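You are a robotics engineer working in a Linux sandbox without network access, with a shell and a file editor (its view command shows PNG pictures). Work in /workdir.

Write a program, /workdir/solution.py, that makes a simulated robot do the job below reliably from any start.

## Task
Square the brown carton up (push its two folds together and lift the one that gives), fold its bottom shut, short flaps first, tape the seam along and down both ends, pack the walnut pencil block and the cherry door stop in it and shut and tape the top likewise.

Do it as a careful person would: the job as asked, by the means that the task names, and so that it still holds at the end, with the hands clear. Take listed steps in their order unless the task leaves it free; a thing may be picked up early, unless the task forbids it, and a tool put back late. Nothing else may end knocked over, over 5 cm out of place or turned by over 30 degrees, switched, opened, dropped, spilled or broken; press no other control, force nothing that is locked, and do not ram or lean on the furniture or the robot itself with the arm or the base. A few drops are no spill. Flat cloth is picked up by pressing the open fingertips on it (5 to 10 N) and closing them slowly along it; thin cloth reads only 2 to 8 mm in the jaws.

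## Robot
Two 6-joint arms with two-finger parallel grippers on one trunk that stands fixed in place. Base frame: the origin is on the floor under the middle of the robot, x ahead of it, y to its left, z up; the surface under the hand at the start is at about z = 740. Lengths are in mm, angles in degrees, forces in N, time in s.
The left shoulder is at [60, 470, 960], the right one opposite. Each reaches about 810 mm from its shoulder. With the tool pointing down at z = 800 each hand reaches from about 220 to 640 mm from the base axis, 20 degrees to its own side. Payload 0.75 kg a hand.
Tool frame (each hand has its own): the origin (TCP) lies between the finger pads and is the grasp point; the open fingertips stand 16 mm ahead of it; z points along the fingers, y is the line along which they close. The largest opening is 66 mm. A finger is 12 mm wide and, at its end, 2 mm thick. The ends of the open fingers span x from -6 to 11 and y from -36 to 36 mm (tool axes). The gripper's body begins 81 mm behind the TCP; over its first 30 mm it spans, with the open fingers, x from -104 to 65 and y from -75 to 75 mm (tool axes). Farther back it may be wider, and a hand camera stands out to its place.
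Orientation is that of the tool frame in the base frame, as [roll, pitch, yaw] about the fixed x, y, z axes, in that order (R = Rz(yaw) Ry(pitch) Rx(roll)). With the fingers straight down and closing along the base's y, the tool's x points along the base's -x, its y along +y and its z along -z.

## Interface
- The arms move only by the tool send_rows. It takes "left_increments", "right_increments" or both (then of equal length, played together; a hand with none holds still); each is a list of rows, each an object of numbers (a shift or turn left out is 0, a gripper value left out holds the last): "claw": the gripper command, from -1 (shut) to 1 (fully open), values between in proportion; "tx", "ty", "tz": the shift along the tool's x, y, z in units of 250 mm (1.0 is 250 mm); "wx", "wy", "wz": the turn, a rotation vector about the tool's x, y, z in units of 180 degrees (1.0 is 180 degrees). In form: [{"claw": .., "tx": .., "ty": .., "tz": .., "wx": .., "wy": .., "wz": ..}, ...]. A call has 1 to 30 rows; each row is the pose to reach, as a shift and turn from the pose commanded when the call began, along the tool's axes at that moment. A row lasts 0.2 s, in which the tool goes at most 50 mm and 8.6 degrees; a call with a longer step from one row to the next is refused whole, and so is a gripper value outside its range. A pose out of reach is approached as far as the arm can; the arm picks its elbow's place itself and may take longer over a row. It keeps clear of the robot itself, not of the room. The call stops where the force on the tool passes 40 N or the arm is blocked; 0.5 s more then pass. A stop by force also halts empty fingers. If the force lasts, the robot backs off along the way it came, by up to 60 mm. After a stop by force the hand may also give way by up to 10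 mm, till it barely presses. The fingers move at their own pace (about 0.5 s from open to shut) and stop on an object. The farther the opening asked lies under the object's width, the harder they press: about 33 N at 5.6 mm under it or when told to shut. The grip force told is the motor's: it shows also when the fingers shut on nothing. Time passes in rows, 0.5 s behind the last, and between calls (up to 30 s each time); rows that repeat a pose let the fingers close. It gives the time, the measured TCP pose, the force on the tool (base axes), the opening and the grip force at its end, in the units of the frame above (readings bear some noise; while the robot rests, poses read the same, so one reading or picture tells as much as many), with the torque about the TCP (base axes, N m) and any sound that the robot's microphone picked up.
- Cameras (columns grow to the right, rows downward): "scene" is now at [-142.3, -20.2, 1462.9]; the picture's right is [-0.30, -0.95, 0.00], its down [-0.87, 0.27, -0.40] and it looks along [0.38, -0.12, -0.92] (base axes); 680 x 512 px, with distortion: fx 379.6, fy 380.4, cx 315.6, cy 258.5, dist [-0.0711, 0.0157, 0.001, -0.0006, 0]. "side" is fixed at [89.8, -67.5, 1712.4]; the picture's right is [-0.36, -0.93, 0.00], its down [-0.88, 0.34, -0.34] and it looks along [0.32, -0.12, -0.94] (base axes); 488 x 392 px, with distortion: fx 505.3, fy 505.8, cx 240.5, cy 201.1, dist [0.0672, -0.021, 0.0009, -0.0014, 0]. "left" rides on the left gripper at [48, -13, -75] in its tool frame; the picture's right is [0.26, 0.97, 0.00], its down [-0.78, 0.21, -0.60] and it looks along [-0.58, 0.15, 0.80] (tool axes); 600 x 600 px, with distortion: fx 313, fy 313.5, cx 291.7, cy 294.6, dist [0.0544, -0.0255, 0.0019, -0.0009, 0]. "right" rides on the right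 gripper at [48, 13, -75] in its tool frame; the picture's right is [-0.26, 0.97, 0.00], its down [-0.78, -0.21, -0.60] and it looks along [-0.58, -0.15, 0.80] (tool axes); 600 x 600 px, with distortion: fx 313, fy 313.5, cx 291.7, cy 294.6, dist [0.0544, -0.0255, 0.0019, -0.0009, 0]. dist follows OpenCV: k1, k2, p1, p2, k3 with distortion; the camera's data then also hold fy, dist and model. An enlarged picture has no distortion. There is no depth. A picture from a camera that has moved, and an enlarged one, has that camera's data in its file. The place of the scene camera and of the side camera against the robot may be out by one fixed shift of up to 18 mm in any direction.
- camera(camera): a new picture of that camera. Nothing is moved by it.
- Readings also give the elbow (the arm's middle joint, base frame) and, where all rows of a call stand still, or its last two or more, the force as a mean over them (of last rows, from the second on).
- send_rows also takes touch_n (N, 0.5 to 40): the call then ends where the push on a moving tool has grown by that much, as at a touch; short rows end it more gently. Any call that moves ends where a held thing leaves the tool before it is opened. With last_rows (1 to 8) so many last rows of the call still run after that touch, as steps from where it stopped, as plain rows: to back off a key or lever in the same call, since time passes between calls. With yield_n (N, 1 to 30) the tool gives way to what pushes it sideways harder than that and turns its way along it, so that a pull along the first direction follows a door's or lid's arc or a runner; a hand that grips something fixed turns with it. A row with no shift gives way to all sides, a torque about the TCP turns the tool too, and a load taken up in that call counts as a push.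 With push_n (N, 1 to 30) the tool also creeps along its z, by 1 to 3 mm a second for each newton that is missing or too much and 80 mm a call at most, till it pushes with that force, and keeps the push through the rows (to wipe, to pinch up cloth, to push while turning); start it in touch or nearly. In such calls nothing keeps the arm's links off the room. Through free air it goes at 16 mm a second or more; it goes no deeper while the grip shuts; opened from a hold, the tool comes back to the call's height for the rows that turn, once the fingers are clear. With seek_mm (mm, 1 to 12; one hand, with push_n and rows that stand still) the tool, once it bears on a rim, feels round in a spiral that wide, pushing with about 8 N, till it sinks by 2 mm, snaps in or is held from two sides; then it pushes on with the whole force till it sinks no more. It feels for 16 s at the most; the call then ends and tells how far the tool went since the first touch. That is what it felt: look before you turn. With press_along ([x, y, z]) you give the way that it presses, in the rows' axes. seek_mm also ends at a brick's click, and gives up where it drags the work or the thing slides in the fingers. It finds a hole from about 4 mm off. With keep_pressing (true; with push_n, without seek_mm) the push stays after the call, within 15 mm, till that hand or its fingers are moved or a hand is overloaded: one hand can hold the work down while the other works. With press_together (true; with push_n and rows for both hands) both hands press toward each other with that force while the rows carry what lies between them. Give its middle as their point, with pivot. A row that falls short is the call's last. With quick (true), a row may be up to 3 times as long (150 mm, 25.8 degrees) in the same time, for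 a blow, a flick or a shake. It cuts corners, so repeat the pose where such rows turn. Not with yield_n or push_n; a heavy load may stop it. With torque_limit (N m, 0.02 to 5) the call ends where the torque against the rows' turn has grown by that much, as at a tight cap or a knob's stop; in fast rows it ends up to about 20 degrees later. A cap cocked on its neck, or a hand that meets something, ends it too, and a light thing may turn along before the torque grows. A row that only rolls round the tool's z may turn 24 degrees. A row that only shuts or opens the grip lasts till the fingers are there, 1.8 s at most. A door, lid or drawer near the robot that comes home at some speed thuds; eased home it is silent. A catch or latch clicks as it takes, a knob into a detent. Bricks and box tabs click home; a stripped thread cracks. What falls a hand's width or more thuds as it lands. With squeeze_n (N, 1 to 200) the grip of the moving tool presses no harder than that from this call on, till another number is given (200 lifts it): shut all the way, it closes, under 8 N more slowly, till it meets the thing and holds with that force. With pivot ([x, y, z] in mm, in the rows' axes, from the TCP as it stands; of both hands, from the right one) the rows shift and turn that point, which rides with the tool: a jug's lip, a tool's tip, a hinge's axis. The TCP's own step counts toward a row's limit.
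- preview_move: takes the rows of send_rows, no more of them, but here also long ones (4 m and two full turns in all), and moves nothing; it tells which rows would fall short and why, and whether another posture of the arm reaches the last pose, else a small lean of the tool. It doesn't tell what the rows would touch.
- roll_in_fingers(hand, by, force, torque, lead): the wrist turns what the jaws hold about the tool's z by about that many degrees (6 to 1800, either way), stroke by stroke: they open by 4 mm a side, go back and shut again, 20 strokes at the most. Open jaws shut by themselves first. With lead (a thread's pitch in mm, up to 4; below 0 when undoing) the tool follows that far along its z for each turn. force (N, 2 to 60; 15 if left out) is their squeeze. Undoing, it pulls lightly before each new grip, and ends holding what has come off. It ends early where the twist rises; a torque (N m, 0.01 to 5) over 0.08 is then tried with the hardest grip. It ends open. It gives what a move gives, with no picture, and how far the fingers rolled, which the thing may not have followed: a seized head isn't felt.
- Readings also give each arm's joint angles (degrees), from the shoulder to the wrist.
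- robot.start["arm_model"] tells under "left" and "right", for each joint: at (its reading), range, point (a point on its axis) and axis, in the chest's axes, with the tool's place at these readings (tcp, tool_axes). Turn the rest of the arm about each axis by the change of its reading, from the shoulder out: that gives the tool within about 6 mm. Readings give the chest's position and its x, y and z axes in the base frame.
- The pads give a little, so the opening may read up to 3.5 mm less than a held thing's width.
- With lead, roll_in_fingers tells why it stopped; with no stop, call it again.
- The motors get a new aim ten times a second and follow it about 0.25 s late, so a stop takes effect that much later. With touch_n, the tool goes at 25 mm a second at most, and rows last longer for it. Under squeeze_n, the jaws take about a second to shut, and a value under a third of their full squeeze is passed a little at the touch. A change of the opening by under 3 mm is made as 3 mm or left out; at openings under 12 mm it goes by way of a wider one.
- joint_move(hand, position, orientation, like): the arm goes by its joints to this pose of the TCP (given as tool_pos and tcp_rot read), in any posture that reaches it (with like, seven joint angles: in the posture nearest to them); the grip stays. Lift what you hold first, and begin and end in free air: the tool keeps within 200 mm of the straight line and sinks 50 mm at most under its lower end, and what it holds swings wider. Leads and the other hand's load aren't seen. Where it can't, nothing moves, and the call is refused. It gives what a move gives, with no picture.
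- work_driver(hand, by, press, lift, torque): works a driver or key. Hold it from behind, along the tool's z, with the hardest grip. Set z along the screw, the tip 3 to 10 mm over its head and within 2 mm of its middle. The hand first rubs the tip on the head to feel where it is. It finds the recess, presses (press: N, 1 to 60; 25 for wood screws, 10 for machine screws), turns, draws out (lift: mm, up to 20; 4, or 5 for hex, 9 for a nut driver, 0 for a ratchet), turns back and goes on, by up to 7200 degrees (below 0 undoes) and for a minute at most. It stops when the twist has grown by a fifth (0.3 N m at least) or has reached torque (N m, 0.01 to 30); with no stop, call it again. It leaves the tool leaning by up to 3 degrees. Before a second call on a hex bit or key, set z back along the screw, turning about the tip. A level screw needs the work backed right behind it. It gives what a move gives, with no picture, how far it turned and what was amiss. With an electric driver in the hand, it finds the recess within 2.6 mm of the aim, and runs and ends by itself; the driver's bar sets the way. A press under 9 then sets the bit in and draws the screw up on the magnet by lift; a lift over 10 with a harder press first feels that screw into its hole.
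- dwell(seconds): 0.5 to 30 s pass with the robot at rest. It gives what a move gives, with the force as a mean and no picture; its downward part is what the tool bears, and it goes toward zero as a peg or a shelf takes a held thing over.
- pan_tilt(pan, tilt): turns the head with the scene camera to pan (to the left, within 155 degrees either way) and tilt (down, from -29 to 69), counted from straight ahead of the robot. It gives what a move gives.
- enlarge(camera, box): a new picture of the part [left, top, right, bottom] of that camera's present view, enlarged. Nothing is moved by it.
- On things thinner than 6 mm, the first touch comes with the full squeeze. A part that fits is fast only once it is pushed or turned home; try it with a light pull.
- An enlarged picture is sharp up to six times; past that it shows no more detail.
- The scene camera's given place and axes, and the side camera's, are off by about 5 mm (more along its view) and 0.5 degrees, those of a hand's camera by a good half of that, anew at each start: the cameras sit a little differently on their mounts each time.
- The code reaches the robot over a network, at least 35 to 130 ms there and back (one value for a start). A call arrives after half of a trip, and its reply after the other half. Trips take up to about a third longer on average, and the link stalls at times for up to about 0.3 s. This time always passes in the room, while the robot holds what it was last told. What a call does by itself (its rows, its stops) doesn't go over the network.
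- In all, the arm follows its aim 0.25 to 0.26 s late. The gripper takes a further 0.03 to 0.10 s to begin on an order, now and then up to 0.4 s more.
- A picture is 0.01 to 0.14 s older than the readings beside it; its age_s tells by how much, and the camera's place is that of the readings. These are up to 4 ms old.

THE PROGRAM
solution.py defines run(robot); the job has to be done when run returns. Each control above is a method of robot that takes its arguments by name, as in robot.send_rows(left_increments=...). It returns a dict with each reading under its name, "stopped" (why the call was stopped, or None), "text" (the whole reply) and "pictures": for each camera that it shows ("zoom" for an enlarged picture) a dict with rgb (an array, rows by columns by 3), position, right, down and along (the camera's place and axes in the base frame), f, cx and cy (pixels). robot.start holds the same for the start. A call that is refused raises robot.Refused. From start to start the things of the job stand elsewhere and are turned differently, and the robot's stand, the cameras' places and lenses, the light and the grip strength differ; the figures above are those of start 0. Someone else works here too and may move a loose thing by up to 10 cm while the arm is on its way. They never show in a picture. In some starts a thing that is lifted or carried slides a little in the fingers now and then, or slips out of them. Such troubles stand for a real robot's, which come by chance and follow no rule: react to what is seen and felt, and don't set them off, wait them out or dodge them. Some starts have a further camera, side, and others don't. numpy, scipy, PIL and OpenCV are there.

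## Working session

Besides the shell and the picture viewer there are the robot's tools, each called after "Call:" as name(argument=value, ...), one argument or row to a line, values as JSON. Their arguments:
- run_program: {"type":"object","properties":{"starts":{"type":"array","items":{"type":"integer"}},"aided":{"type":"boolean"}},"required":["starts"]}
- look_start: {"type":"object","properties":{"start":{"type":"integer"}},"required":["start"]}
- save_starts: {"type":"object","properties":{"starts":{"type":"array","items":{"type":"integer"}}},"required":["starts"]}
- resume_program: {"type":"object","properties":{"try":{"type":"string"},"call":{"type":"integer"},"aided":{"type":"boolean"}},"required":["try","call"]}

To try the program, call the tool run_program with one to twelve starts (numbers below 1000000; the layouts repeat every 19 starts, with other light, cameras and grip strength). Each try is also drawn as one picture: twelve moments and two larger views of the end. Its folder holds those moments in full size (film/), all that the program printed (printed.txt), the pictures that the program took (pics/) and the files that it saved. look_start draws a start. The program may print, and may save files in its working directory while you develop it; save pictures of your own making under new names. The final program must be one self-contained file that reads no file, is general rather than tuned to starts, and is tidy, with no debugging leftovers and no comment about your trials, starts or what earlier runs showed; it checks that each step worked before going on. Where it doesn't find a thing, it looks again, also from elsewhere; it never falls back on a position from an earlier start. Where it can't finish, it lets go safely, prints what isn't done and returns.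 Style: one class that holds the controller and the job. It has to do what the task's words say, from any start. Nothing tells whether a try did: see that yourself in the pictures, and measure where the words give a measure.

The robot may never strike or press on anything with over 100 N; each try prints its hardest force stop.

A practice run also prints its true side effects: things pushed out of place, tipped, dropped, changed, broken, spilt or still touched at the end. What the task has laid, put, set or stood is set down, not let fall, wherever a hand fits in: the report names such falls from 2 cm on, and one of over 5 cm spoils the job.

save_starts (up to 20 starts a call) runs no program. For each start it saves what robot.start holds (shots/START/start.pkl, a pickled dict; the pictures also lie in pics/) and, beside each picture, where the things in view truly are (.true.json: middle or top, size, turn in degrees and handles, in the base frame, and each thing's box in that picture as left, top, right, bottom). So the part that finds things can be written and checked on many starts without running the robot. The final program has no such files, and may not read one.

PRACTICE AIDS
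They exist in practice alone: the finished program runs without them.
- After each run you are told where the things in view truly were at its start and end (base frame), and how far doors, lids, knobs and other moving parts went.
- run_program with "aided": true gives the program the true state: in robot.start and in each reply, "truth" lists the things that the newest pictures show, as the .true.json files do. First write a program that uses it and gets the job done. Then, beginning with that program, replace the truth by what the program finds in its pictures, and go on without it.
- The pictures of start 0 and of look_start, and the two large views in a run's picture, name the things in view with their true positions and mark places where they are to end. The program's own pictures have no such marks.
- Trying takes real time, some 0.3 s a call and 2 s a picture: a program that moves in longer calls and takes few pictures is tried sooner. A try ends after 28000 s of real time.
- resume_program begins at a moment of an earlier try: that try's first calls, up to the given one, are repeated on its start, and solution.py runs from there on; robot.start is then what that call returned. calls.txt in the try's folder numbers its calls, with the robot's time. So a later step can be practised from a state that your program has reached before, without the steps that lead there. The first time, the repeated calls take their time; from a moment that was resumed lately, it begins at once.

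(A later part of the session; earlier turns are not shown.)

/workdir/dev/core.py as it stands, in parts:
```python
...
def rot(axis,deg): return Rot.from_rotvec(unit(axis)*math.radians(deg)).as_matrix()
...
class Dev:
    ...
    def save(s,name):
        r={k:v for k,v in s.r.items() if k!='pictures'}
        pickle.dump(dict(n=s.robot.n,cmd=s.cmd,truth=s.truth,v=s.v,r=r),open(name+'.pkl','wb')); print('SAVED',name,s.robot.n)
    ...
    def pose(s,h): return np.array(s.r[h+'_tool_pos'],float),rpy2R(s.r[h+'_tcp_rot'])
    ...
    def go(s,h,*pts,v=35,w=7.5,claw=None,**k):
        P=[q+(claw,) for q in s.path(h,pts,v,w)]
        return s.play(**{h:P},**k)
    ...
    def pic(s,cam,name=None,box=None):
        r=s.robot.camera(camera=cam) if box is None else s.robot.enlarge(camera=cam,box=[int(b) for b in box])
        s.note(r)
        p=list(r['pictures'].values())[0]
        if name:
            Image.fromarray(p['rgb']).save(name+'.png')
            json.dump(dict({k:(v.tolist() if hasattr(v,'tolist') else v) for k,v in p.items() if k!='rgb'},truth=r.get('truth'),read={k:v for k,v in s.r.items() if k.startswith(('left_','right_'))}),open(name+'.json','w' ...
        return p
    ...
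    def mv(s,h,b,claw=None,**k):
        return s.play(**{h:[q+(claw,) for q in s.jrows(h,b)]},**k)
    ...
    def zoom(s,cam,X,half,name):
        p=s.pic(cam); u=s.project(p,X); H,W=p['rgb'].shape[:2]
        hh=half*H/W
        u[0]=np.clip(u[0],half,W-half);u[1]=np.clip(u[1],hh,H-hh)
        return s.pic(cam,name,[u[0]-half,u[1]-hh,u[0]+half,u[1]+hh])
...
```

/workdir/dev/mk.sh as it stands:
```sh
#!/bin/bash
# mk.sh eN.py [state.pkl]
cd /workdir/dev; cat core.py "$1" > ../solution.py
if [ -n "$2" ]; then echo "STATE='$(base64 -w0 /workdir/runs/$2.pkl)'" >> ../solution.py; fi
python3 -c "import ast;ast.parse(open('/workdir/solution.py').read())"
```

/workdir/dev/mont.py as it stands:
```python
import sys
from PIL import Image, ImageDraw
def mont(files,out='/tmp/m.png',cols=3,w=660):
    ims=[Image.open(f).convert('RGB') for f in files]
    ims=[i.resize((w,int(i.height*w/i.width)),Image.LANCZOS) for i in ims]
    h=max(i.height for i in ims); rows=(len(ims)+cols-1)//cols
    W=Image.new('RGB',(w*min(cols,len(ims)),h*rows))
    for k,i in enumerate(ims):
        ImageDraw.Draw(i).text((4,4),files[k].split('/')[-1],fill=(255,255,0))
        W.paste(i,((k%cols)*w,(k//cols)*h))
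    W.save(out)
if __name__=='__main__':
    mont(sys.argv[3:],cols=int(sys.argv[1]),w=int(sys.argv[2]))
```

View /tmp/m.png

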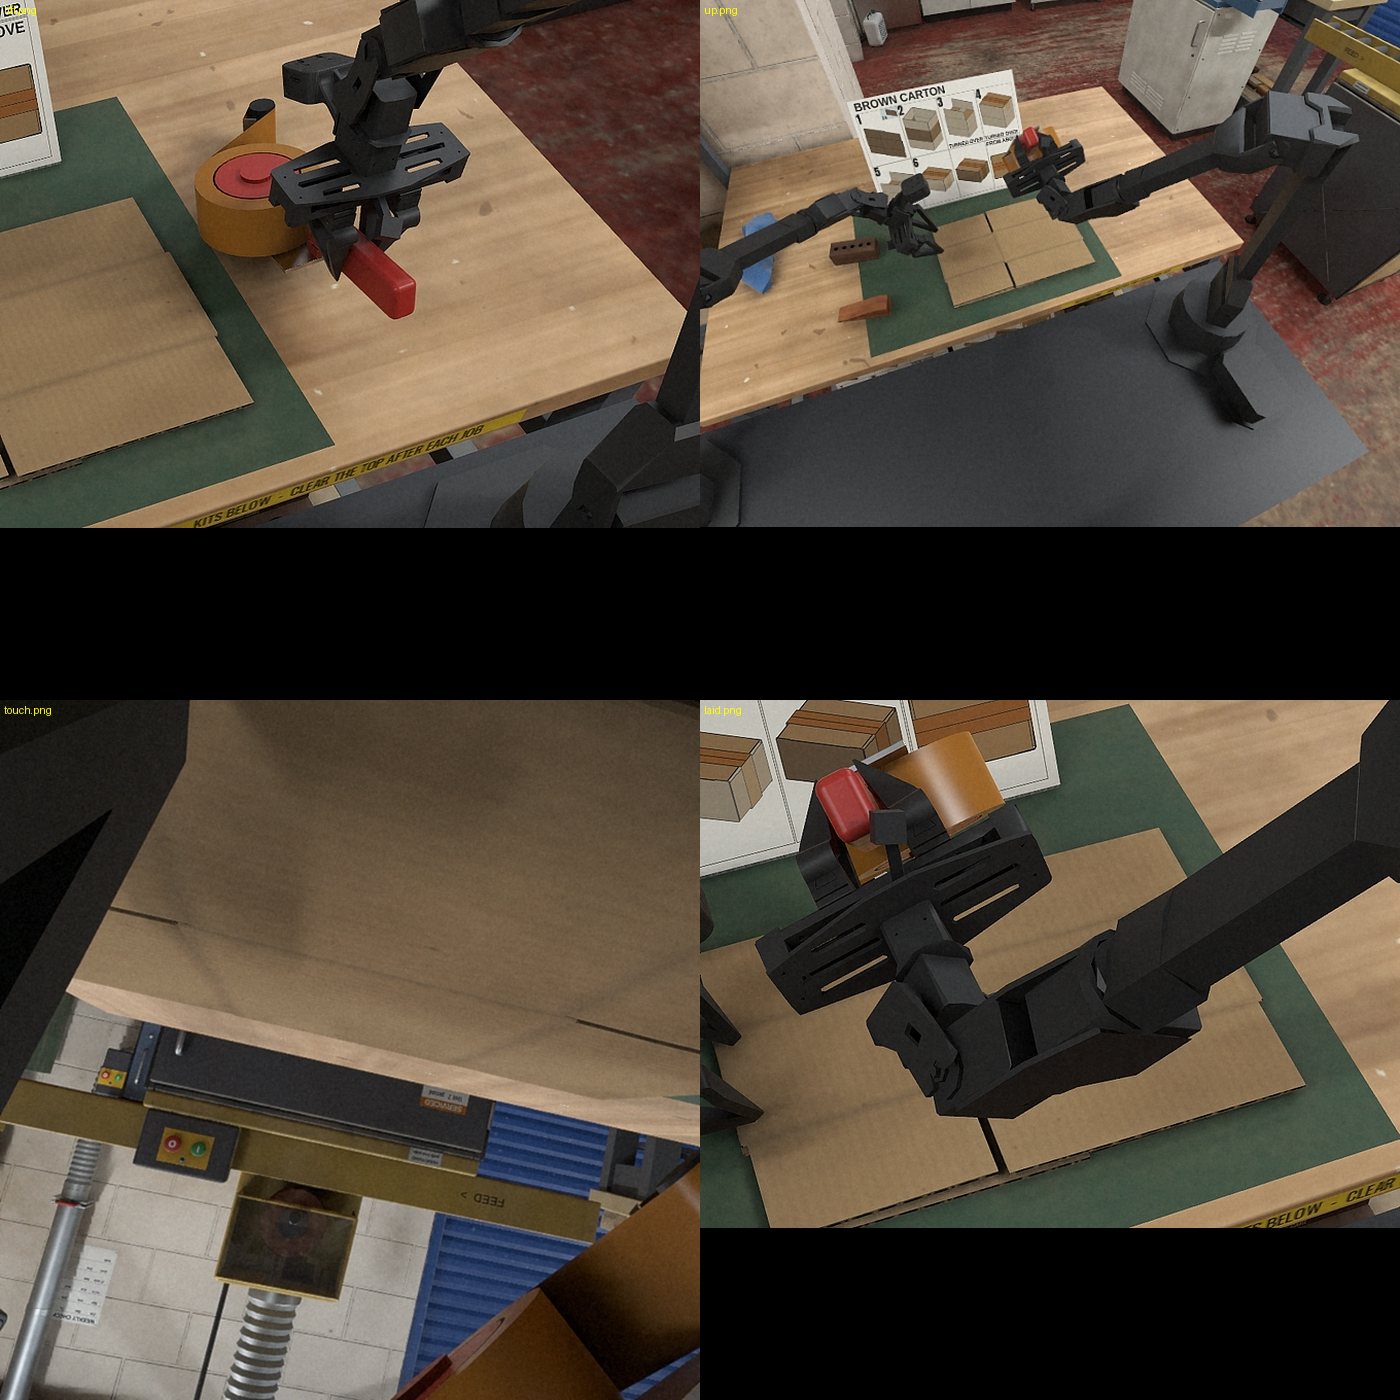

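```bash
cd /workdir/dev; cat >> core.py <<'E'
def gunpose(d,prior):
    from scipy.optimize import least_squares
    g=d.truth['red tape gun']; c=np.array(g['centre']); v=c-np.array(g['handles'][0])
    def f(w):
        G=Rot.from_rotvec(w).as_matrix()@prior
        yw=(math.degrees(math.atan2(G[1,0],G[0,0]))-g['yaw']+180)%360-180
        return np.r_[G@[94,17,0]-v,2*(math.degrees(math.acos(np.clip(G[2,2],-1,1)))-g['tilt']),2*yw*math.hypot(G[0,0],G[1,0]),3*w]
    G=Rot.from_rotvec(least_squares(f,np.zeros(3)).x).as_matrix()@prior
    return c,G
E
cat > e10.py <<'E'
def run(robot):
    d=Dev(robot); d.pic('scene'); c=d.v['c']
    p,R=d.pose('right'); gc,G=gunpose(d,R@rot([0,1,0],42)@d.v['Rt'])
    Rt=R.T@G; nose=R.T@(gc+G@[142,-51,0]-p); print(Rt*100,nose)
    def gun(tag):
        p,R=d.pose('right'); gc,G=gunpose(d,R@Rt)
        print(tag,'t',d.r['clock'],'roller',gc+G@[142,-51,0],'slip',np.degrees(Rot.from_matrix(G@(R@Rt).T).as_rotvec()),'dp',p-d.cmd['right'][0],'dR',np.degrees(Rot.from_matrix(R@d.cmd['right'][1].T).as_rotvec()),'F',d.r['right_ft_force'],d.r['right_moment'],d.r['right_gripper_width'])
    def at(X,al):
        Gw=rot([1,0,0],-al)@np.column_stack([[0,0,-1],[0,-1,0],[-1,0,0]]); R=Gw@Rt.T
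        return (np.array(X,float)-R@nose,R)
    x=c[0]
    d.mv('right',at([x,-300,810],0)); gun('upright'); d.pic('scene','up')
    for z in (785,775,770,765,760):
        d.go('right',at([x,-300,z],0),v=5); gun(z)
    d.v.update(Rt=Rt,nose=nose); d.save('touch')
    d.zoom('left',[x,-300,760],120,'touch')
    for y in (-285,-270,-250,-230,-210):
        d.go('right',at([x,y,760],0),v=5); gun(y)
    d.zoom('scene',[x,-250,760],90,'laid'); d.zoom('left',[x,-230,760],150,'laidl'); d.save('laid')
    d.go('right',at([x,-200,800],0),v=5); gun('raise'); d.zoom('scene',[x,-250,760],90,'raise'); d.zoom('left',[x,-230,760],150,'raisel'); d.zoom('side',[x,-230,760],70,'raises')
    print([k for k in d.truth if 'carton' not in k])
E
./mk.sh e10.py 020_start15/up
```

```text
(no output)
```

Call:
resume_program(
  try="020_start15",
  call=15,
  aided=true,
)

```text
start 15: the program ran to its end; ended at 51 s after 26 calls; force stops 0; side effects: order left is still touched; order gun is still touched; picture: runs/021_start15/film.png
truly, at the start (base frame, mm): brown carton middle [445.0, -130.0, 742.0], turned -90.0 degrees; walnut pencil block middle [553.0, 168.0, 759.0], turned -99.0 degrees; brown carton inside top [400.0, -130.0, 818.0], turned -90.0 degrees; cherry door stop middle [381.0, 168.0, 757.0], turned 78.0 degrees; brown carton left bottom flap middle [360.0, -100.0, 748.0], turned to 0.0 degrees (shut 90.0, open 0.0); brown carton front bottom flap middle [356.0, -130.0, 742.0], turned to 0.0 degrees (shut 90.0, open 0.0); brown carton left wall middle [445.0, -100.0, 748.0], turned to 2.0 degrees (shut 90.0, open 0.0); brown carton back bottom flap middle [356.0, -280.0, 751.0], turned to 0.0 degrees (shut 90.0, open 0.0); brown carton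 back wall middle [445.0, -280.0, 751.0], turned to 178.0 degrees (shut 90.0, open 0.0); brown carton right bottom flap middle [360.0, -310.0, 744.0], turned to -0.0 degrees (shut 90.0, open 0.0); brown carton left top flap middle [530.0, -100.0, 748.0], turned to 0.0 degrees (shut 90.0, open 0.0); brown carton front top flap middle [534.0, -130.0, 742.0], turned to 0.0 degrees (shut 90.0, open 0.0); brown carton right wall middle [445.0, -310.0, 744.0], turned to 2.0 degrees (shut 90.0, open 0.0); brown carton back top flap middle [534.0, -280.0, 751.0], turned to 0.0 degrees (shut 90.0, open 0.0); red tape gun middle [465.0, -480.0, 769.0], turned 0.0 degrees; carton leaflet middle [745.0, -130.0, 873.0], turned -90.0 degrees
truly, at the end (base frame, mm): brown carton middle [449.0, -135.0, 742.0], turned -91.0 degrees; walnut pencil block middle [553.0, 168.0, 759.0], turned -99.0 degrees; brown carton inside top [404.0, -134.0, 818.0], turned -91.0 degrees; cherry door stop middle [381.0, 168.0, 757.0], turned 78.0 degrees; brown carton left wall middle [450.0, -105.0, 748.0], turned to 2.0 degrees (shut 90.0, open 0.0); red tape gun middle [461.0, -247.0, 896.0], turned 23.0 degrees; brown carton left top flap middle [534.0, -107.0, 748.0], turned to 0.2 degrees (shut 90.0, open 0.0); brown carton left bottom flap middle [365.0, -103.0, 748.0], turned to -0.0 degrees (shut 90.0, open 0.0); brown carton front top flap middle [538.0, -137.0, 742.0], turned to 0.0 degrees (shut 90.0, open 0.0); brown carton front bottom flap middle [360.0, -133.0, 742.0], turned to 0.0 degrees (shut 90.0, open 0.0); brown carton back wall middle [446.0, -285.0, 751.0], turned to 178.0 degrees (shut 90.0, open 0.0); brown carton right wall middle [445.0, -315.0, 744.0], turned to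 2.0 degrees (shut 90.0, open 0.0); brown carton back top flap middle [534.0, -287.0, 751.0], turned to 0.5 degrees (shut 90.0, open 0.0); brown carton back bottom flap middle [357.0, -283.0, 751.0], turned to -0.0 degrees (shut 90.0, open 0.0); brown carton right top flap middle [530.0, -317.0, 744.0], turned to -0.0 degrees (shut 90.0, open 0.0); brown carton right bottom flap middle [360.0, -313.0, 744.0], turned to 0.0 degrees (shut 90.0, open 0.0)
truly, parts that move: brown carton left bottom flap turns from 90 (shut) to 0 (open) degrees: 0 at the start, 0 to 0 on the way, -0 at the end; brown carton front bottom flap turns from 90 (shut) to 0 (open) degrees: 0 at the start, 0 to 0 on the way, 0 at the end; brown carton left wall turns from 90 (shut) to 0 (open) degrees: 2 at the start, 2 to 2 on the way, 2 at the end; brown carton back bottom flap turns from 90 (shut) to 0 (open) degrees: 0 at the start, 0 to 0 on the way, -0 at the end; brown carton back wall turns from 90 (shut) to 0 (open) degrees: 178 at the start, 178 to 178 on the way, 178 at the end; brown carton right bottom flap turns from 90 (shut) to 0 (open) degrees: -0 at the start, -0 to -0 on the way, 0 at the end; brown carton left top flap turns from 90 (shut) to 0 (open) degrees: 0 at the start, 0 to 0.3 on the way, 0.2 at the end; brown carton front top flap turns from 90 (shut) to 0 (open) degrees: 0 at the start, 0 to 0 on the way, 0 at the end
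[[-73.9  -4.2 -67.3]
 [ -5.6  99.8  -0.1]
 [ 67.2   3.7 -74. ]] [-155.4  -57.5  134.1]
upright t 33.4 roller [ 498.3 -321.5  768.1] slip [ -4.3 -14.9   0.2] dp [  0.8  -1.8 -38.5] dR [ 0.8 -0.1 -0.5] F [0.4, -0.1, 3.2] [0.06, -0.26, -0.09] 21.6
785 t 35.4 roller [ 509.9 -305.6  767.1] slip [ -4.3 -14.2   2.6] dp [  7.2   2.4 -16.9] dR [ 3.2 -2.9 -1.1] F [-2.2, -1.2, 16.0] [0.39, -0.26, -0.06] 21.6
775 t 36.4 roller [ 517.3 -298.   767.9] slip [ -3.  -14.2   1.2] dp [10.   2.5 -9. ] dR [ 3.9 -3.8 -1.4] F [-1.4, -1.1, 18.3] [0.47, -0.7, -0.13] 21.7
770 t 37.2 roller [ 526.3 -293.2  770. ] slip [ -0.9 -14.7  -4.4] dp [10.7  1.9 -6.1] dR [ 4.4 -4.3 -1.9] F [-3.1, -1.5, 21.4] [0.55, -0.74, -0.16] 21.7
765 t 38.0 roller [ 524.5 -274.   766.3] slip [  3.3 -13.8  -4.8] dp [11.3  1.4 -9.5] dR [ 5.5 -3.9 -3. ] F [-1.1, -2.5, 19.0] [0.96, -0.83, -0.13] 22.9
760 t 38.8 roller [ 529.4 -269.   767. ] slip [  4.  -13.7  -7.1] dp [12.   1.7 -6.8] dR [ 6.4 -4.2 -3.7] F [-1.9, -1.5, 20.7] [1.21, -0.88, -0.11] 23.2
SAVED touch 22
-285 t 40.5 roller [ 525.2 -255.2  766.2] slip [  4.  -13.8  -5. ] dp [10.2 -2.  -8.5] dR [ 6.7 -4.1 -4.1] F [-2.9, -4.3, 21.1] [1.31, -1.32, -0.08] 23.4
-270 t 41.7 roller [ 530.2 -241.   767.9] slip [  5.  -13.7  -9.8] dp [10.3 -2.  -8.8] dR [ 6.8 -3.9 -4.1] F [-2.8, -3.6, 19.8] [1.3, -1.28, -0.07] 23.4
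-250 t 43.1 roller [ 525.1 -219.2  766.1] slip [  4.2 -14.   -5.1] dp [ 9.9 -1.3 -8.9] dR [ 6.5 -3.8 -3.9] F [-3.0, -4.1, 19.2] [1.24, -1.23, -0.06] 23.4
-230 t 44.5 roller [ 530.7 -199.9  768.8] slip [  5.7 -14.  -10.2] dp [10.1 -2.6 -9.1] dR [ 6.6 -3.6 -4. ] F [-2.2, -4.0, 19.4] [1.23, -1.2, -0.04] 23.4
-210 t 45.9 roller [ 534.3 -183.8  769.6] slip [  6.4 -14.4 -11.9] dp [11.2 -5.6 -9.9] dR [ 6.2 -3.5 -4.2] F [-5.3, -5.7, 19.8] [0.91, -0.71, -0.03] 23.5
SAVED laid 33
raise t 49.4 roller [ 505.2 -181.2  766.6] slip [  5.  -14.7  -7.6] dp [  1.6  -1.1 -41.5] dR [ 2.5  0.2 -1.9] F [1.3, 0.6, 1.1] [0.54, -0.35, 0.04] 23.5
['walnut pencil block', 'cherry door stop', 'red tape gun']
```

```bash
cd /workdir; cut -c1-60 runs/020_start15/calls.txt | sed -n 10,18p; R=$(ls -d runs/* | tail -1); python3 dev/mont.py 3 600 $R/up.png $R/touch.png $R/laid.png $R/laidl.png $R/raise.png $R/raises.png
```

```text
10 15.8 s enlarge
11 18.7 s send_rows
12 25.0 s send_rows
13 25.1 s camera
14 28.0 s send_rows
15 30.4 s send_rows
16 31.6 s send_rows
17 32.4 s send_rows
18 33.2 s send_rows
```

View /tmp/m.png

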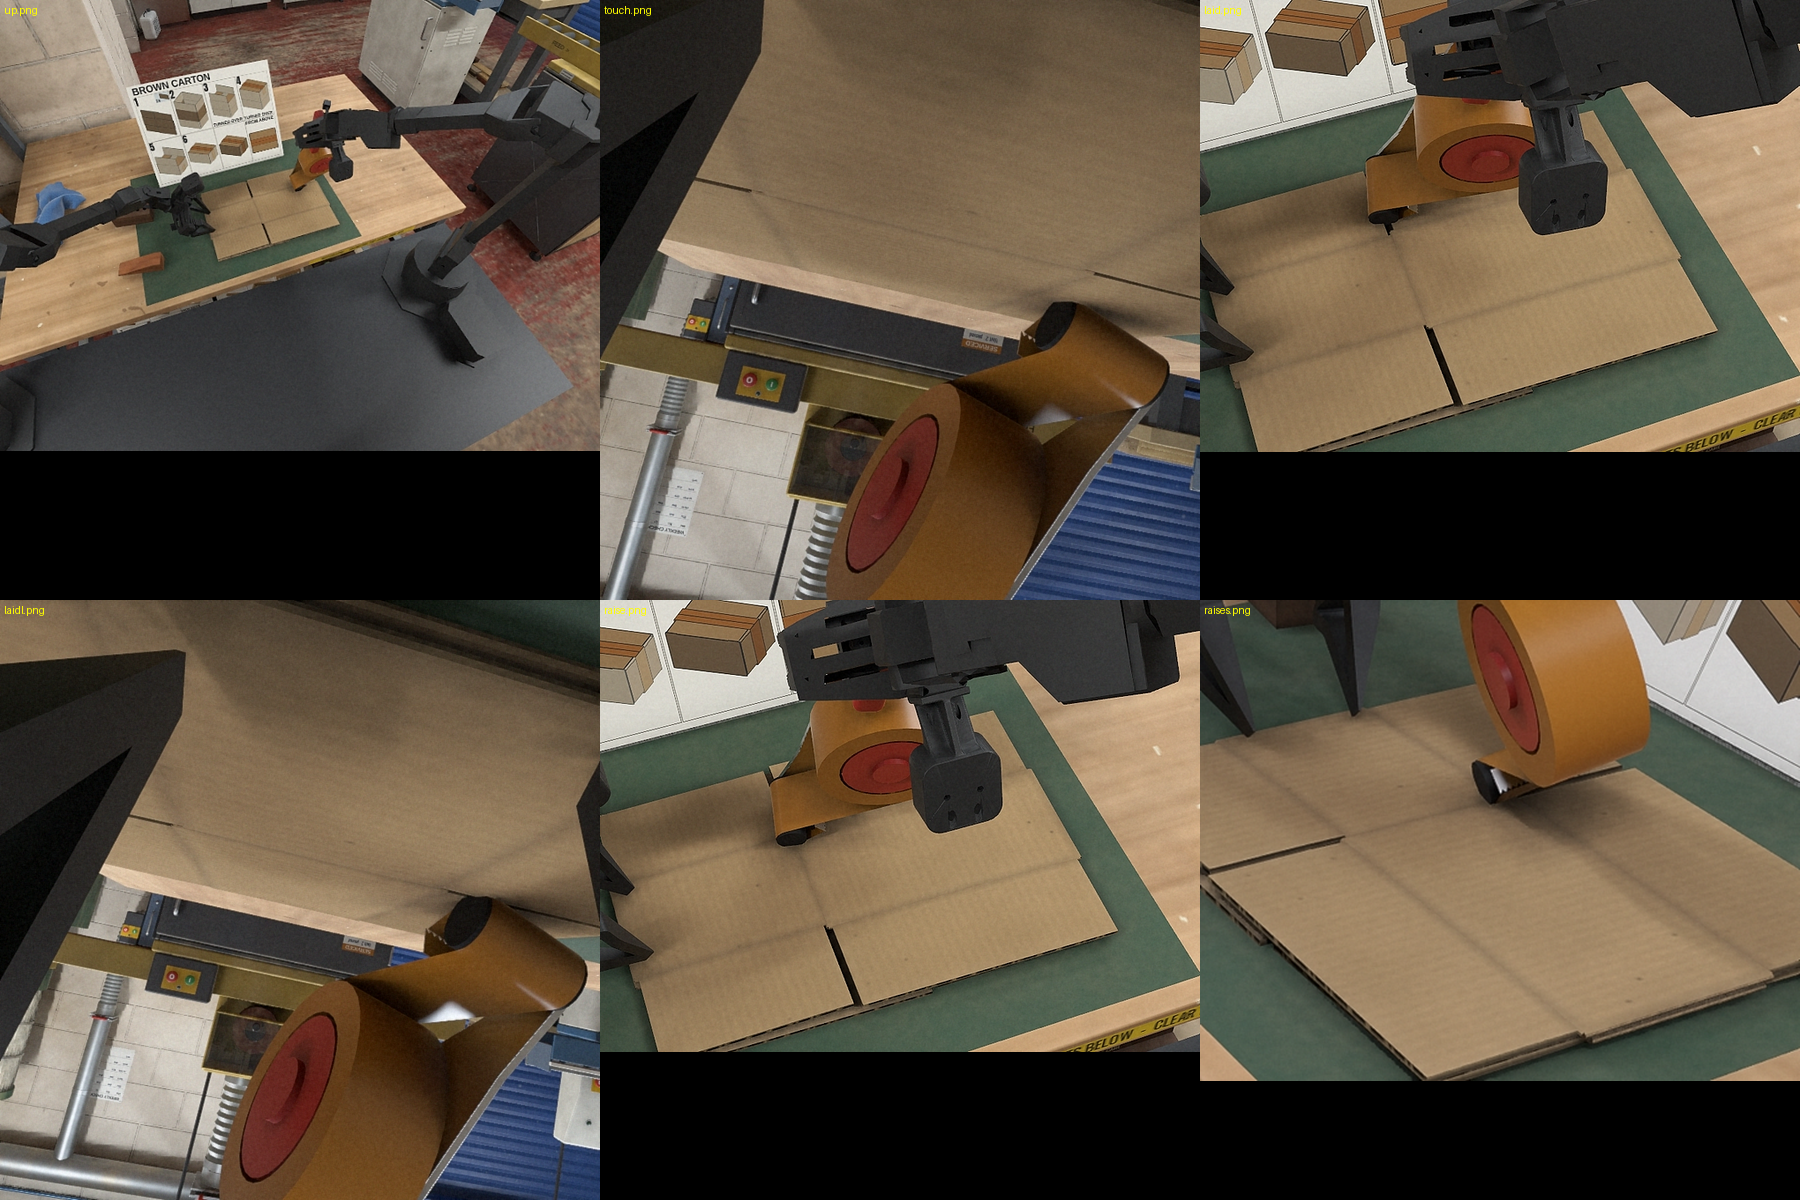

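```bash
cd /workdir/dev; cat > e10.py <<'E'
def run(robot):
    d=Dev(robot); d.pic('scene'); c=d.v['c']
    S={'Rt':rot([0,1,0],42)@d.v['Rt']}
    def fit():
        p,R=d.pose('right'); gc,G=gunpose(d,R@S['Rt']); p,R=d.cmd['right']
        S['Rt']=R.T@G; S['nose']=R.T@(gc+G@[142,-51,0]-p)
    def gun(tag):
        p,R=d.pose('right'); gc,G=gunpose(d,R@S['Rt'])
        print(tag,'t',d.r['clock'],'roller',gc+G@[142,-51,0],'axis',np.degrees(G[1:,2]),'al',round(math.degrees(math.asin(-G[1,0]))),'F',d.r['right_ft_force'],d.r['right_moment'],d.r['right_gripper_width'])
    def at(X,al):
        Gw=rot([1,0,0],-al)@np.column_stack([[0,0,-1],[0,-1,0],[-1,0,0]]); R=Gw@S['Rt'].T
        return (np.array(X,float)-R@S['nose'],R)
    x=c[0]; fit()
    d.mv('right',at([x,-330,810],0)); gun('upright'); fit()
    d.go('right',at([x,-330,790],0),v=10); fit();d.go('right',at([x,-330,780],0),v=10); gun('upright');  fit()
    d.v.update(S); d.save('above')
    for z in (768,763,760):
        d.go('right',at([x,-330,z],0),v=5); gun(z)
    for y in (-310,-290):
        d.go('right',at([x,y,760],0),v=5); gun(y)
    d.zoom('side',[x,-290,760],70,'a')
    for al in (-20,-35,-45):
        d.go('right',at([x,-290,760],al),v=10); gun(al)
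    d.zoom('left',[x,-290,760],90,'b')
    for y in (-270,-250):
        d.go('right',at([x,y,760],-45),v=5); gun(y)
    d.go('right',at([x,-250,760],10),v=10); gun(10)
    d.go('right',at([x,-200,760],10),v=5); gun(-200)
    d.zoom('scene',[x,-250,760],90,'laid'); d.save('laid')
    d.go('right',at([x,-190,800],10),v=5); gun('raise'); d.zoom('scene',[x,-250,760],90,'raise'); d.zoom('left',[x,-230,760],150,'raisel'); d.zoom('side',[x,-230,760],70,'raises')
    print([k for k in d.truth if 'carton' not in k])
E
./mk.sh e10.py 020_start15/up
```

```text
(no output)
```

Call:
resume_program(
  try="020_start15",
  call=14,
  aided=true,
)

```text
start 15: the program crashed; ended at 40 s after 11 calls; force stops 0; side effects: order left is still touched; order gun is still touched; picture: runs/022_start15/film.png
truly, at the start (base frame, mm): brown carton middle [445.0, -130.0, 742.0], turned -90.0 degrees; walnut pencil block middle [553.0, 168.0, 759.0], turned -99.0 degrees; brown carton inside top [400.0, -130.0, 818.0], turned -90.0 degrees; cherry door stop middle [381.0, 168.0, 757.0], turned 78.0 degrees; brown carton left bottom flap middle [360.0, -100.0, 748.0], turned to 0.0 degrees (shut 90.0, open 0.0); brown carton front bottom flap middle [356.0, -130.0, 742.0], turned to 0.0 degrees (shut 90.0, open 0.0); brown carton left wall middle [445.0, -100.0, 748.0], turned to 2.0 degrees (shut 90.0, open 0.0); brown carton back bottom flap middle [356.0, -280.0, 751.0], turned to 0.0 degrees (shut 90.0, open 0.0); brown carton back wall middle [445.0, -280.0, 751.0], turned to 178.0 degrees (shut 90.0, open 0.0); brown carton right bottom flap middle [360.0, -310.0, 744.0], turned to -0.0 degrees (shut 90.0, open 0.0); brown carton left top flap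 middle [530.0, -100.0, 748.0], turned to 0.0 degrees (shut 90.0, open 0.0); brown carton front top flap middle [534.0, -130.0, 742.0], turned to 0.0 degrees (shut 90.0, open 0.0); brown carton right wall middle [445.0, -310.0, 744.0], turned to 2.0 degrees (shut 90.0, open 0.0); brown carton back top flap middle [534.0, -280.0, 751.0], turned to 0.0 degrees (shut 90.0, open 0.0); red tape gun middle [465.0, -480.0, 769.0], turned 0.0 degrees; carton leaflet middle [745.0, -130.0, 873.0], turned -90.0 degrees
truly, at the end (base frame, mm): brown carton middle [448.0, -135.0, 742.0], turned -91.0 degrees; walnut pencil block middle [553.0, 168.0, 759.0], turned -99.0 degrees; brown carton inside top [404.0, -135.0, 818.0], turned -91.0 degrees; cherry door stop middle [381.0, 168.0, 757.0], turned 78.0 degrees; brown carton left wall middle [449.0, -105.0, 748.0], turned to 2.0 degrees (shut 90.0, open 0.0); red tape gun middle [446.0, -341.0, 906.0], turned 84.0 degrees; brown carton left top flap middle [534.0, -107.0, 748.0], turned to 0.0 degrees (shut 90.0, open 0.0); brown carton left bottom flap middle [364.0, -104.0, 748.0], turned to 0.0 degrees (shut 90.0, open 0.0); brown carton front top flap middle [537.0, -137.0, 742.0], turned to 0.0 degrees (shut 90.0, open 0.0); brown carton front bottom flap middle [359.0, -134.0, 742.0], turned to 0.0 degrees (shut 90.0, open 0.0); brown carton back wall middle [446.0, -285.0, 751.0], turned to 178.0 degrees (shut 90.0, open 0.0); brown carton right wall middle [445.0, -316.0, 744.0], turned to 2.0 degrees (shut 90.0, open 0.0); brown carton back top flap middle [535.0, -287.0, 751.0], turned to 0.0 degrees (shut 90.0, open 0.0); brown carton right top flap middle [530.0, -317.0, 744.0], turned to -0.0 degrees (shut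 90.0, open 0.0); brown carton back bottom flap middle [357.0, -284.0, 751.0], turned to 0.0 degrees (shut 90.0, open 0.0); brown carton right bottom flap middle [360.0, -314.0, 744.0], turned to -0.0 degrees (shut 90.0, open 0.0)
truly, parts that move: brown carton left bottom flap turns from 90 (shut) to 0 (open) degrees: 0 at the start, 0 to 0 on the way, 0 at the end; brown carton front bottom flap turns from 90 (shut) to 0 (open) degrees: 0 at the start, 0 to 0 on the way, 0 at the end; brown carton left wall turns from 90 (shut) to 0 (open) degrees: 2 at the start, 2 to 2 on the way, 2 at the end; brown carton back bottom flap turns from 90 (shut) to 0 (open) degrees: 0 at the start, 0 to 0 on the way, 0 at the end; brown carton back wall turns from 90 (shut) to 0 (open) degrees: 178 at the start, 178 to 178 on the way, 178 at the end; brown carton right bottom flap turns from 90 (shut) to 0 (open) degrees: -0 at the start, -0 to -0 on the way, -0 at the end; brown carton left top flap turns from 90 (shut) to 0 (open) degrees: 0 at the start, 0 to 0 on the way, 0 at the end; brown carton front top flap turns from 90 (shut) to 0 (open) degrees: 0 at the start, 0 to 0 on the way, 0 at the end
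upright t 31.5 roller [ 428.6 -350.8  789.8] axis [0.4 3. ] al 4 F [0.7, 0.8, -5.4] [0.04, -0.05, -0.03] 21.6
upright t 33.3 roller [ 452.4 -328.2  791.8] axis [ 0.6 -1.9] al -1 F [0.3, -0.2, -3.6] [0.16, 0.0, 0.07] 21.6
SAVED above 18
768 t 34.9 roller [ 446.7 -329.2  767. ] axis [3.1 0. ] al 0 F [-1.5, 0.4, -3.7] [0.04, -0.07, 0.0] 21.6
763 t 35.7 roller [ 446. -328.  764.] axis [0. 0.] al 0 F [0.3, -0.5, -0.9] [0.13, 0.04, -0.06] 21.6
760 t 36.7 roller [ 447.9 -326.   764.4] axis [ 0.7 -0.1] al 0 F [-0.3, 0.7, 2.0] [0.18, 0.24, -0.07] 21.6
-310 t 38.1 roller [ 448.9 -311.1  764. ] axis [ 3.3 -0. ] al 0 F [-1.7, -1.2, 3.1] [0.27, 0.15, 0.13] 21.6
-290 t 39.6 roller [ 446.2 -288.8  764.4] axis [ 0.2 -0. ] al 0 F [-1.7, -2.3, 3.6] [0.31, 0.18, 0.06] 21.6
LIMIT right [ 454.8 -372.7  956.7] [  16.4   -8.6  135.3  -53.2    6.4 -107.6]
Traceback (most recent call last):
  File "solution.py", line 231, in run
    d.go('right',at([x,-290,760],al),v=10); gun(al)
    ~~~~^^^^^^^^^^^^^^^^^^^^^^^^^^^^^^^^^^
  File "solution.py", line 98, in go
    return s.play(**{h:P},**k)
           ~~~~~~^^^^^^^^^^^^^
  File "solution.py", line 62, in play
    if not s.check(h,paths[h]): raise RuntimeError('limit')
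                                ^^^^^^^^^^^^^^^^^^^^^^^^^^^
RuntimeError: limit
```

```bash
cd /workdir; R=$(ls -d runs/* | tail -1); python3 dev/mont.py 3 550 $R/a.png $R/b.png $R/laid.png $R/raisel.png $R/raise.png $R/raises.png
```

```text
Traceback (most recent call last):
  File "/workdir/dev/mont.py", line 13, in <module>
    mont(sys.argv[3:],cols=int(sys.argv[1]),w=int(sys.argv[2]))
    ~~~~^^^^^^^^^^^^^^^^^^^^^^^^^^^^^^^^^^^^^^^^^^^^^^^^^^^^^^^
  File "/workdir/dev/mont.py", line 4, in mont
    ims=[Image.open(f).convert('RGB') for f in files]
         ~~~~~~~~~~^^^
FileNotFoundError: [Errno 2] No such file or directory: 'runs/022_start15/b.png'
```

View /tmp/m.png

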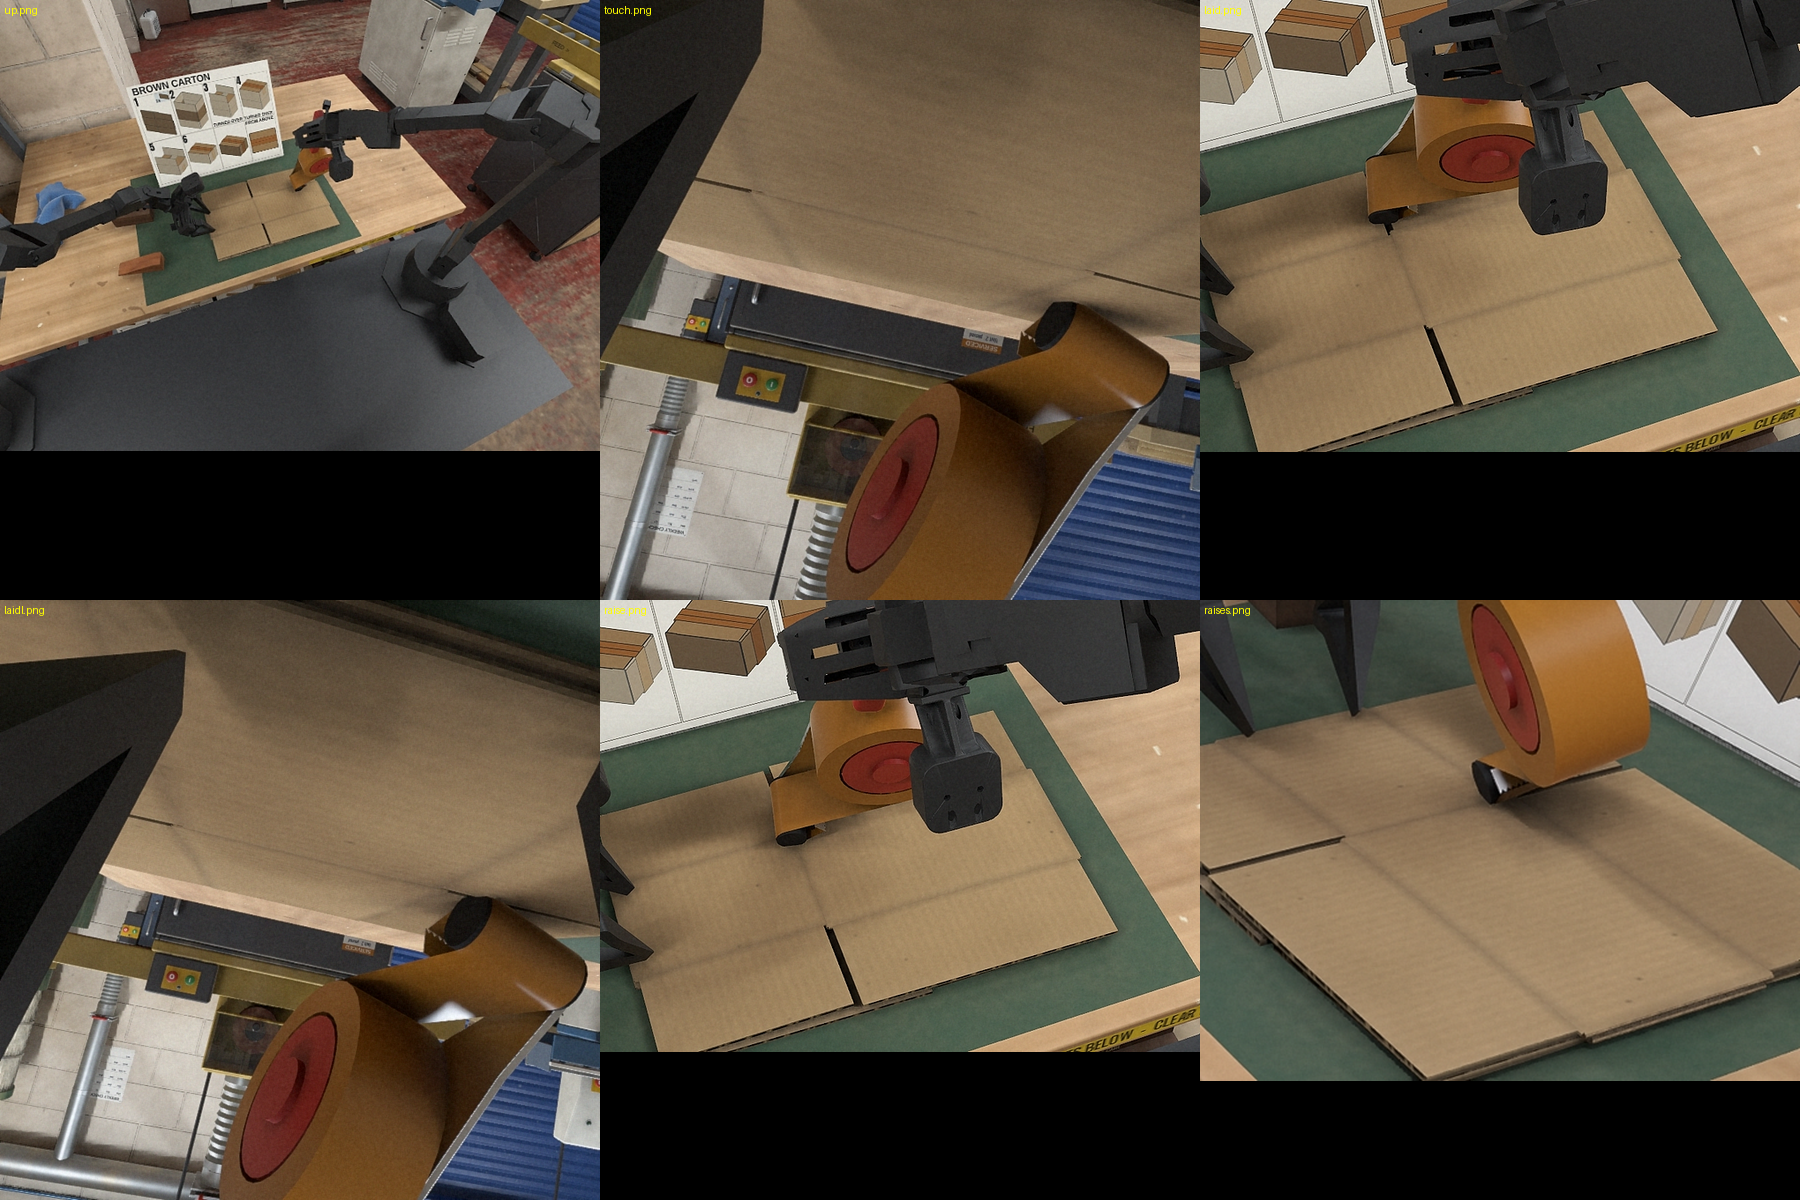

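View /workdir/runs/022_start15/a.png

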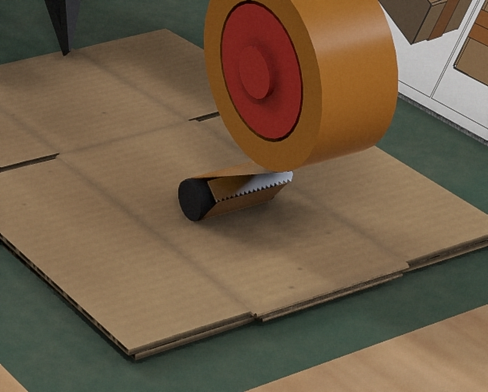

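```bash
cd /workdir/dev; cat > gunlib.py <<'E'
class Gun:
    def __init__(s,d): s.d=d; s.S=d.v
    def fit(s):
        d,S=s.d,s.S
        p,R=d.pose('right'); gc,G=gunpose(d,R@S['Rt']); p,R=d.cmd['right']
        S['Rt']=R.T@G; S['nose']=R.T@(gc+G@[142,-51,0]-p)
    def show(s,tag):
        d,S=s.d,s.S
        p,R=d.pose('right'); gc,G=gunpose(d,R@S['Rt'])
        print(tag,'roller',gc+G@[142,-51,0],'axis',np.degrees(G[1:,2]),'al',round(math.degrees(math.asin(-G[1,0]))),'F',d.r['right_ft_force'],d.r['right_moment'],[k for k in d.r if 'sound' in k or 'hear' in k] or '')
    def at(s,X,al):
        Gw=rot([1,0,0],-al)@np.column_stack([[0,0,-1],[0,-1,0],[-1,0,0]]); R=Gw@s.S['Rt'].T
        return (np.array(X,float)-R@s.S['nose'],R)
E
cat gunlib.py >> core.py; rm gunlib.py
cat > e10.py <<'E'
def run(robot):
    d=Dev(robot); d.pic('scene'); c=d.v['c']; g=Gun(d); at=g.at; x=c[0]
    d.go('right',at([x,-200,790],0),at([x,-200,790],-25),at([x,-200,790],-45)); g.show('a'); g.fit()
    for z in (775,768,762,757):
        d.go('right',at([x,-200,z],-45),v=5); g.show(z)
    d.zoom('left',[x,-200,760],90,'a'); d.zoom('scene',[x,-200,760],50,'b')
    for y in (-185,-170):
        d.go('right',at([x,y,757],-45),v=5); g.show(y)
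    d.zoom('left',[x,-180,760],90,'c')
    d.go('right',at([x,-170,759],-20),at([x,-170,760],0),v=10); g.show(10)
    d.go('right',at([x,-140,760],0),v=5); g.show(-140)
    d.zoom('side',[x,-170,760],70,'d'); d.save('laid')
    d.go('right',at([x,-240,760],0),v=5); g.show(-240)
    d.zoom('side',[x,-200,760],70,'e')
    d.go('right',at([x,-240,800],0),v=5); g.show('raise'); d.zoom('scene',[x,-200,760],70,'f')
    print([k for k in d.truth if 'carton' not in k])
E
./mk.sh e10.py 022_start15/above; cat > m.sh <<'E'
#!/bin/bash
# m.sh cols width names...  (latest run)
cd /workdir; R=$(ls -d runs/* | tail -1); c=$1; w=$2; shift 2; F=""
for n in "$@"; do [ -f $R/$n.png ] && F="$F $R/$n.png"; done
rm -f /tmp/m.png; echo $F; python3 dev/mont.py $c $w $F
E
chmod +x m.sh
```

```text
(no output)
```

Call:
resume_program(
  try="022_start15",
  call=18,
  aided=true,
)

```text
start 15: the program crashed; ended at 33 s after 1 calls; force stops 0; side effects: order left is still touched; order gun is still touched; picture: runs/023_start15/film.png
truly, at the start (base frame, mm): brown carton middle [445.0, -130.0, 742.0], turned -90.0 degrees; walnut pencil block middle [553.0, 168.0, 759.0], turned -99.0 degrees; brown carton inside top [400.0, -130.0, 818.0], turned -90.0 degrees; cherry door stop middle [381.0, 168.0, 757.0], turned 78.0 degrees; brown carton left bottom flap middle [360.0, -100.0, 748.0], turned to 0.0 degrees (shut 90.0, open 0.0); brown carton front bottom flap middle [356.0, -130.0, 742.0], turned to 0.0 degrees (shut 90.0, open 0.0); brown carton left wall middle [445.0, -100.0, 748.0], turned to 2.0 degrees (shut 90.0, open 0.0); brown carton back bottom flap middle [356.0, -280.0, 751.0], turned to 0.0 degrees (shut 90.0, open 0.0); brown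 carton back wall middle [445.0, -280.0, 751.0], turned to 178.0 degrees (shut 90.0, open 0.0); brown carton right bottom flap middle [360.0, -310.0, 744.0], turned to -0.0 degrees (shut 90.0, open 0.0); brown carton left top flap middle [530.0, -100.0, 748.0], turned to 0.0 degrees (shut 90.0, open 0.0); brown carton front top flap middle [534.0, -130.0, 742.0], turned to 0.0 degrees (shut 90.0, open 0.0); brown carton right wall middle [445.0, -310.0, 744.0], turned to 2.0 degrees (shut 90.0, open 0.0); brown carton back top flap middle [534.0, -280.0, 751.0], turned to 0.0 degrees (shut 90.0, open 0.0); red tape gun middle [465.0, -480.0, 769.0], turned 0.0 degrees; carton leaflet middle [745.0, -130.0, 873.0], turned -90.0 degrees
truly, at the end (base frame, mm): brown carton middle [448.0, -135.0, 742.0], turned -91.0 degrees; walnut pencil block middle [553.0, 168.0, 759.0], turned -99.0 degrees; brown carton inside top [403.0, -135.0, 819.0], turned -91.0 degrees; cherry door stop middle [381.0, 168.0, 757.0], turned 78.0 degrees; brown carton left wall middle [449.0, -105.0, 748.0], turned to 2.0 degrees (shut 90.0, open 0.0); red tape gun middle [447.0, -381.0, 933.0], turned 20.0 degrees; brown carton left top flap middle [533.0, -106.0, 748.0], turned to 0.0 degrees (shut 90.0, open 0.0); brown carton left bottom flap middle [364.0, -104.0, 748.0], turned to 0.0 degrees (shut 90.0, open 0.0); brown carton front top flap middle [537.0, -136.0, 742.0], turned to 0.0 degrees (shut 90.0, open 0.0); brown carton front bottom flap middle [359.0, -134.0, 742.0], turned to 0.0 degrees (shut 90.0, open 0.0); brown carton back wall middle [446.0, -285.0, 751.0], turned to 178.0 degrees (shut 90.0, open 0.0); brown carton back top flap middle [535.0, -286.0, 751.0], turned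 to 0.0 degrees (shut 90.0, open 0.0); brown carton back bottom flap middle [357.0, -284.0, 751.0], turned to 0.0 degrees (shut 90.0, open 0.0); brown carton right wall middle [445.0, -315.0, 744.0], turned to 2.0 degrees (shut 90.0, open 0.0); brown carton right top flap middle [530.0, -316.0, 744.0], turned to -0.0 degrees (shut 90.0, open 0.0); brown carton right bottom flap middle [361.0, -314.0, 744.0], turned to -0.0 degrees (shut 90.0, open 0.0)
truly, parts that move: brown carton left bottom flap turns from 90 (shut) to 0 (open) degrees: 0 at the start, 0 to 0 on the way, 0 at the end; brown carton front bottom flap turns from 90 (shut) to 0 (open) degrees: 0 at the start, 0 to 0 on the way, 0 at the end; brown carton left wall turns from 90 (shut) to 0 (open) degrees: 2 at the start, 2 to 2 on the way, 2 at the end; brown carton back bottom flap turns from 90 (shut) to 0 (open) degrees: 0 at the start, 0 to 0 on the way, 0 at the end; brown carton back wall turns from 90 (shut) to 0 (open) degrees: 178 at the start, 178 to 178 on the way, 178 at the end; brown carton right bottom flap turns from 90 (shut) to 0 (open) degrees: -0 at the start, -0 to -0 on the way, -0 at the end; brown carton left top flap turns from 90 (shut) to 0 (open) degrees: 0 at the start, 0 to 0 on the way, 0 at the end; brown carton front top flap turns from 90 (shut) to 0 (open) degrees: 0 at the start, 0 to 0 on the way, 0 at the end
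LIMIT right [ 454.8 -325.   966.7] [  20.6   -7.6  133.9  -46.9    1.4 -101.9]
Traceback (most recent call last):
  File "solution.py", line 224, in run
    d.go('right',at([x,-200,790],0),at([x,-200,790],-25),at([x,-200,790],-45)); g.show('a'); g.fit()
    ~~~~^^^^^^^^^^^^^^^^^^^^^^^^^^^^^^^^^^^^^^^^^^^^^^^^^^^^^^^^^^^^^^^^^^^^^^
  File "solution.py", line 98, in go
    return s.play(**{h:P},**k)
           ~~~~~~^^^^^^^^^^^^^
  File "solution.py", line 62, in play
    if not s.check(h,paths[h]): raise RuntimeError('limit')
                                ^^^^^^^^^^^^^^^^^^^^^^^^^^^
RuntimeError: limit
```

```bash
cd /workdir; dev/m.sh 3 500 a b c d e f
```

```text
Traceback (most recent call last):
  File "/workdir/dev/mont.py", line 13, in <module>
    mont(sys.argv[3:],cols=int(sys.argv[1]),w=int(sys.argv[2]))
    ~~~~^^^^^^^^^^^^^^^^^^^^^^^^^^^^^^^^^^^^^^^^^^^^^^^^^^^^^^^
  File "/workdir/dev/mont.py", line 6, in mont
    h=max(i.height for i in ims); rows=(len(ims)+cols-1)//cols
ValueError: max() iterable argument is empty
```

View /tmp/m.png

```text
The path /tmp/m.png does not exist. Please provide a valid path.
```

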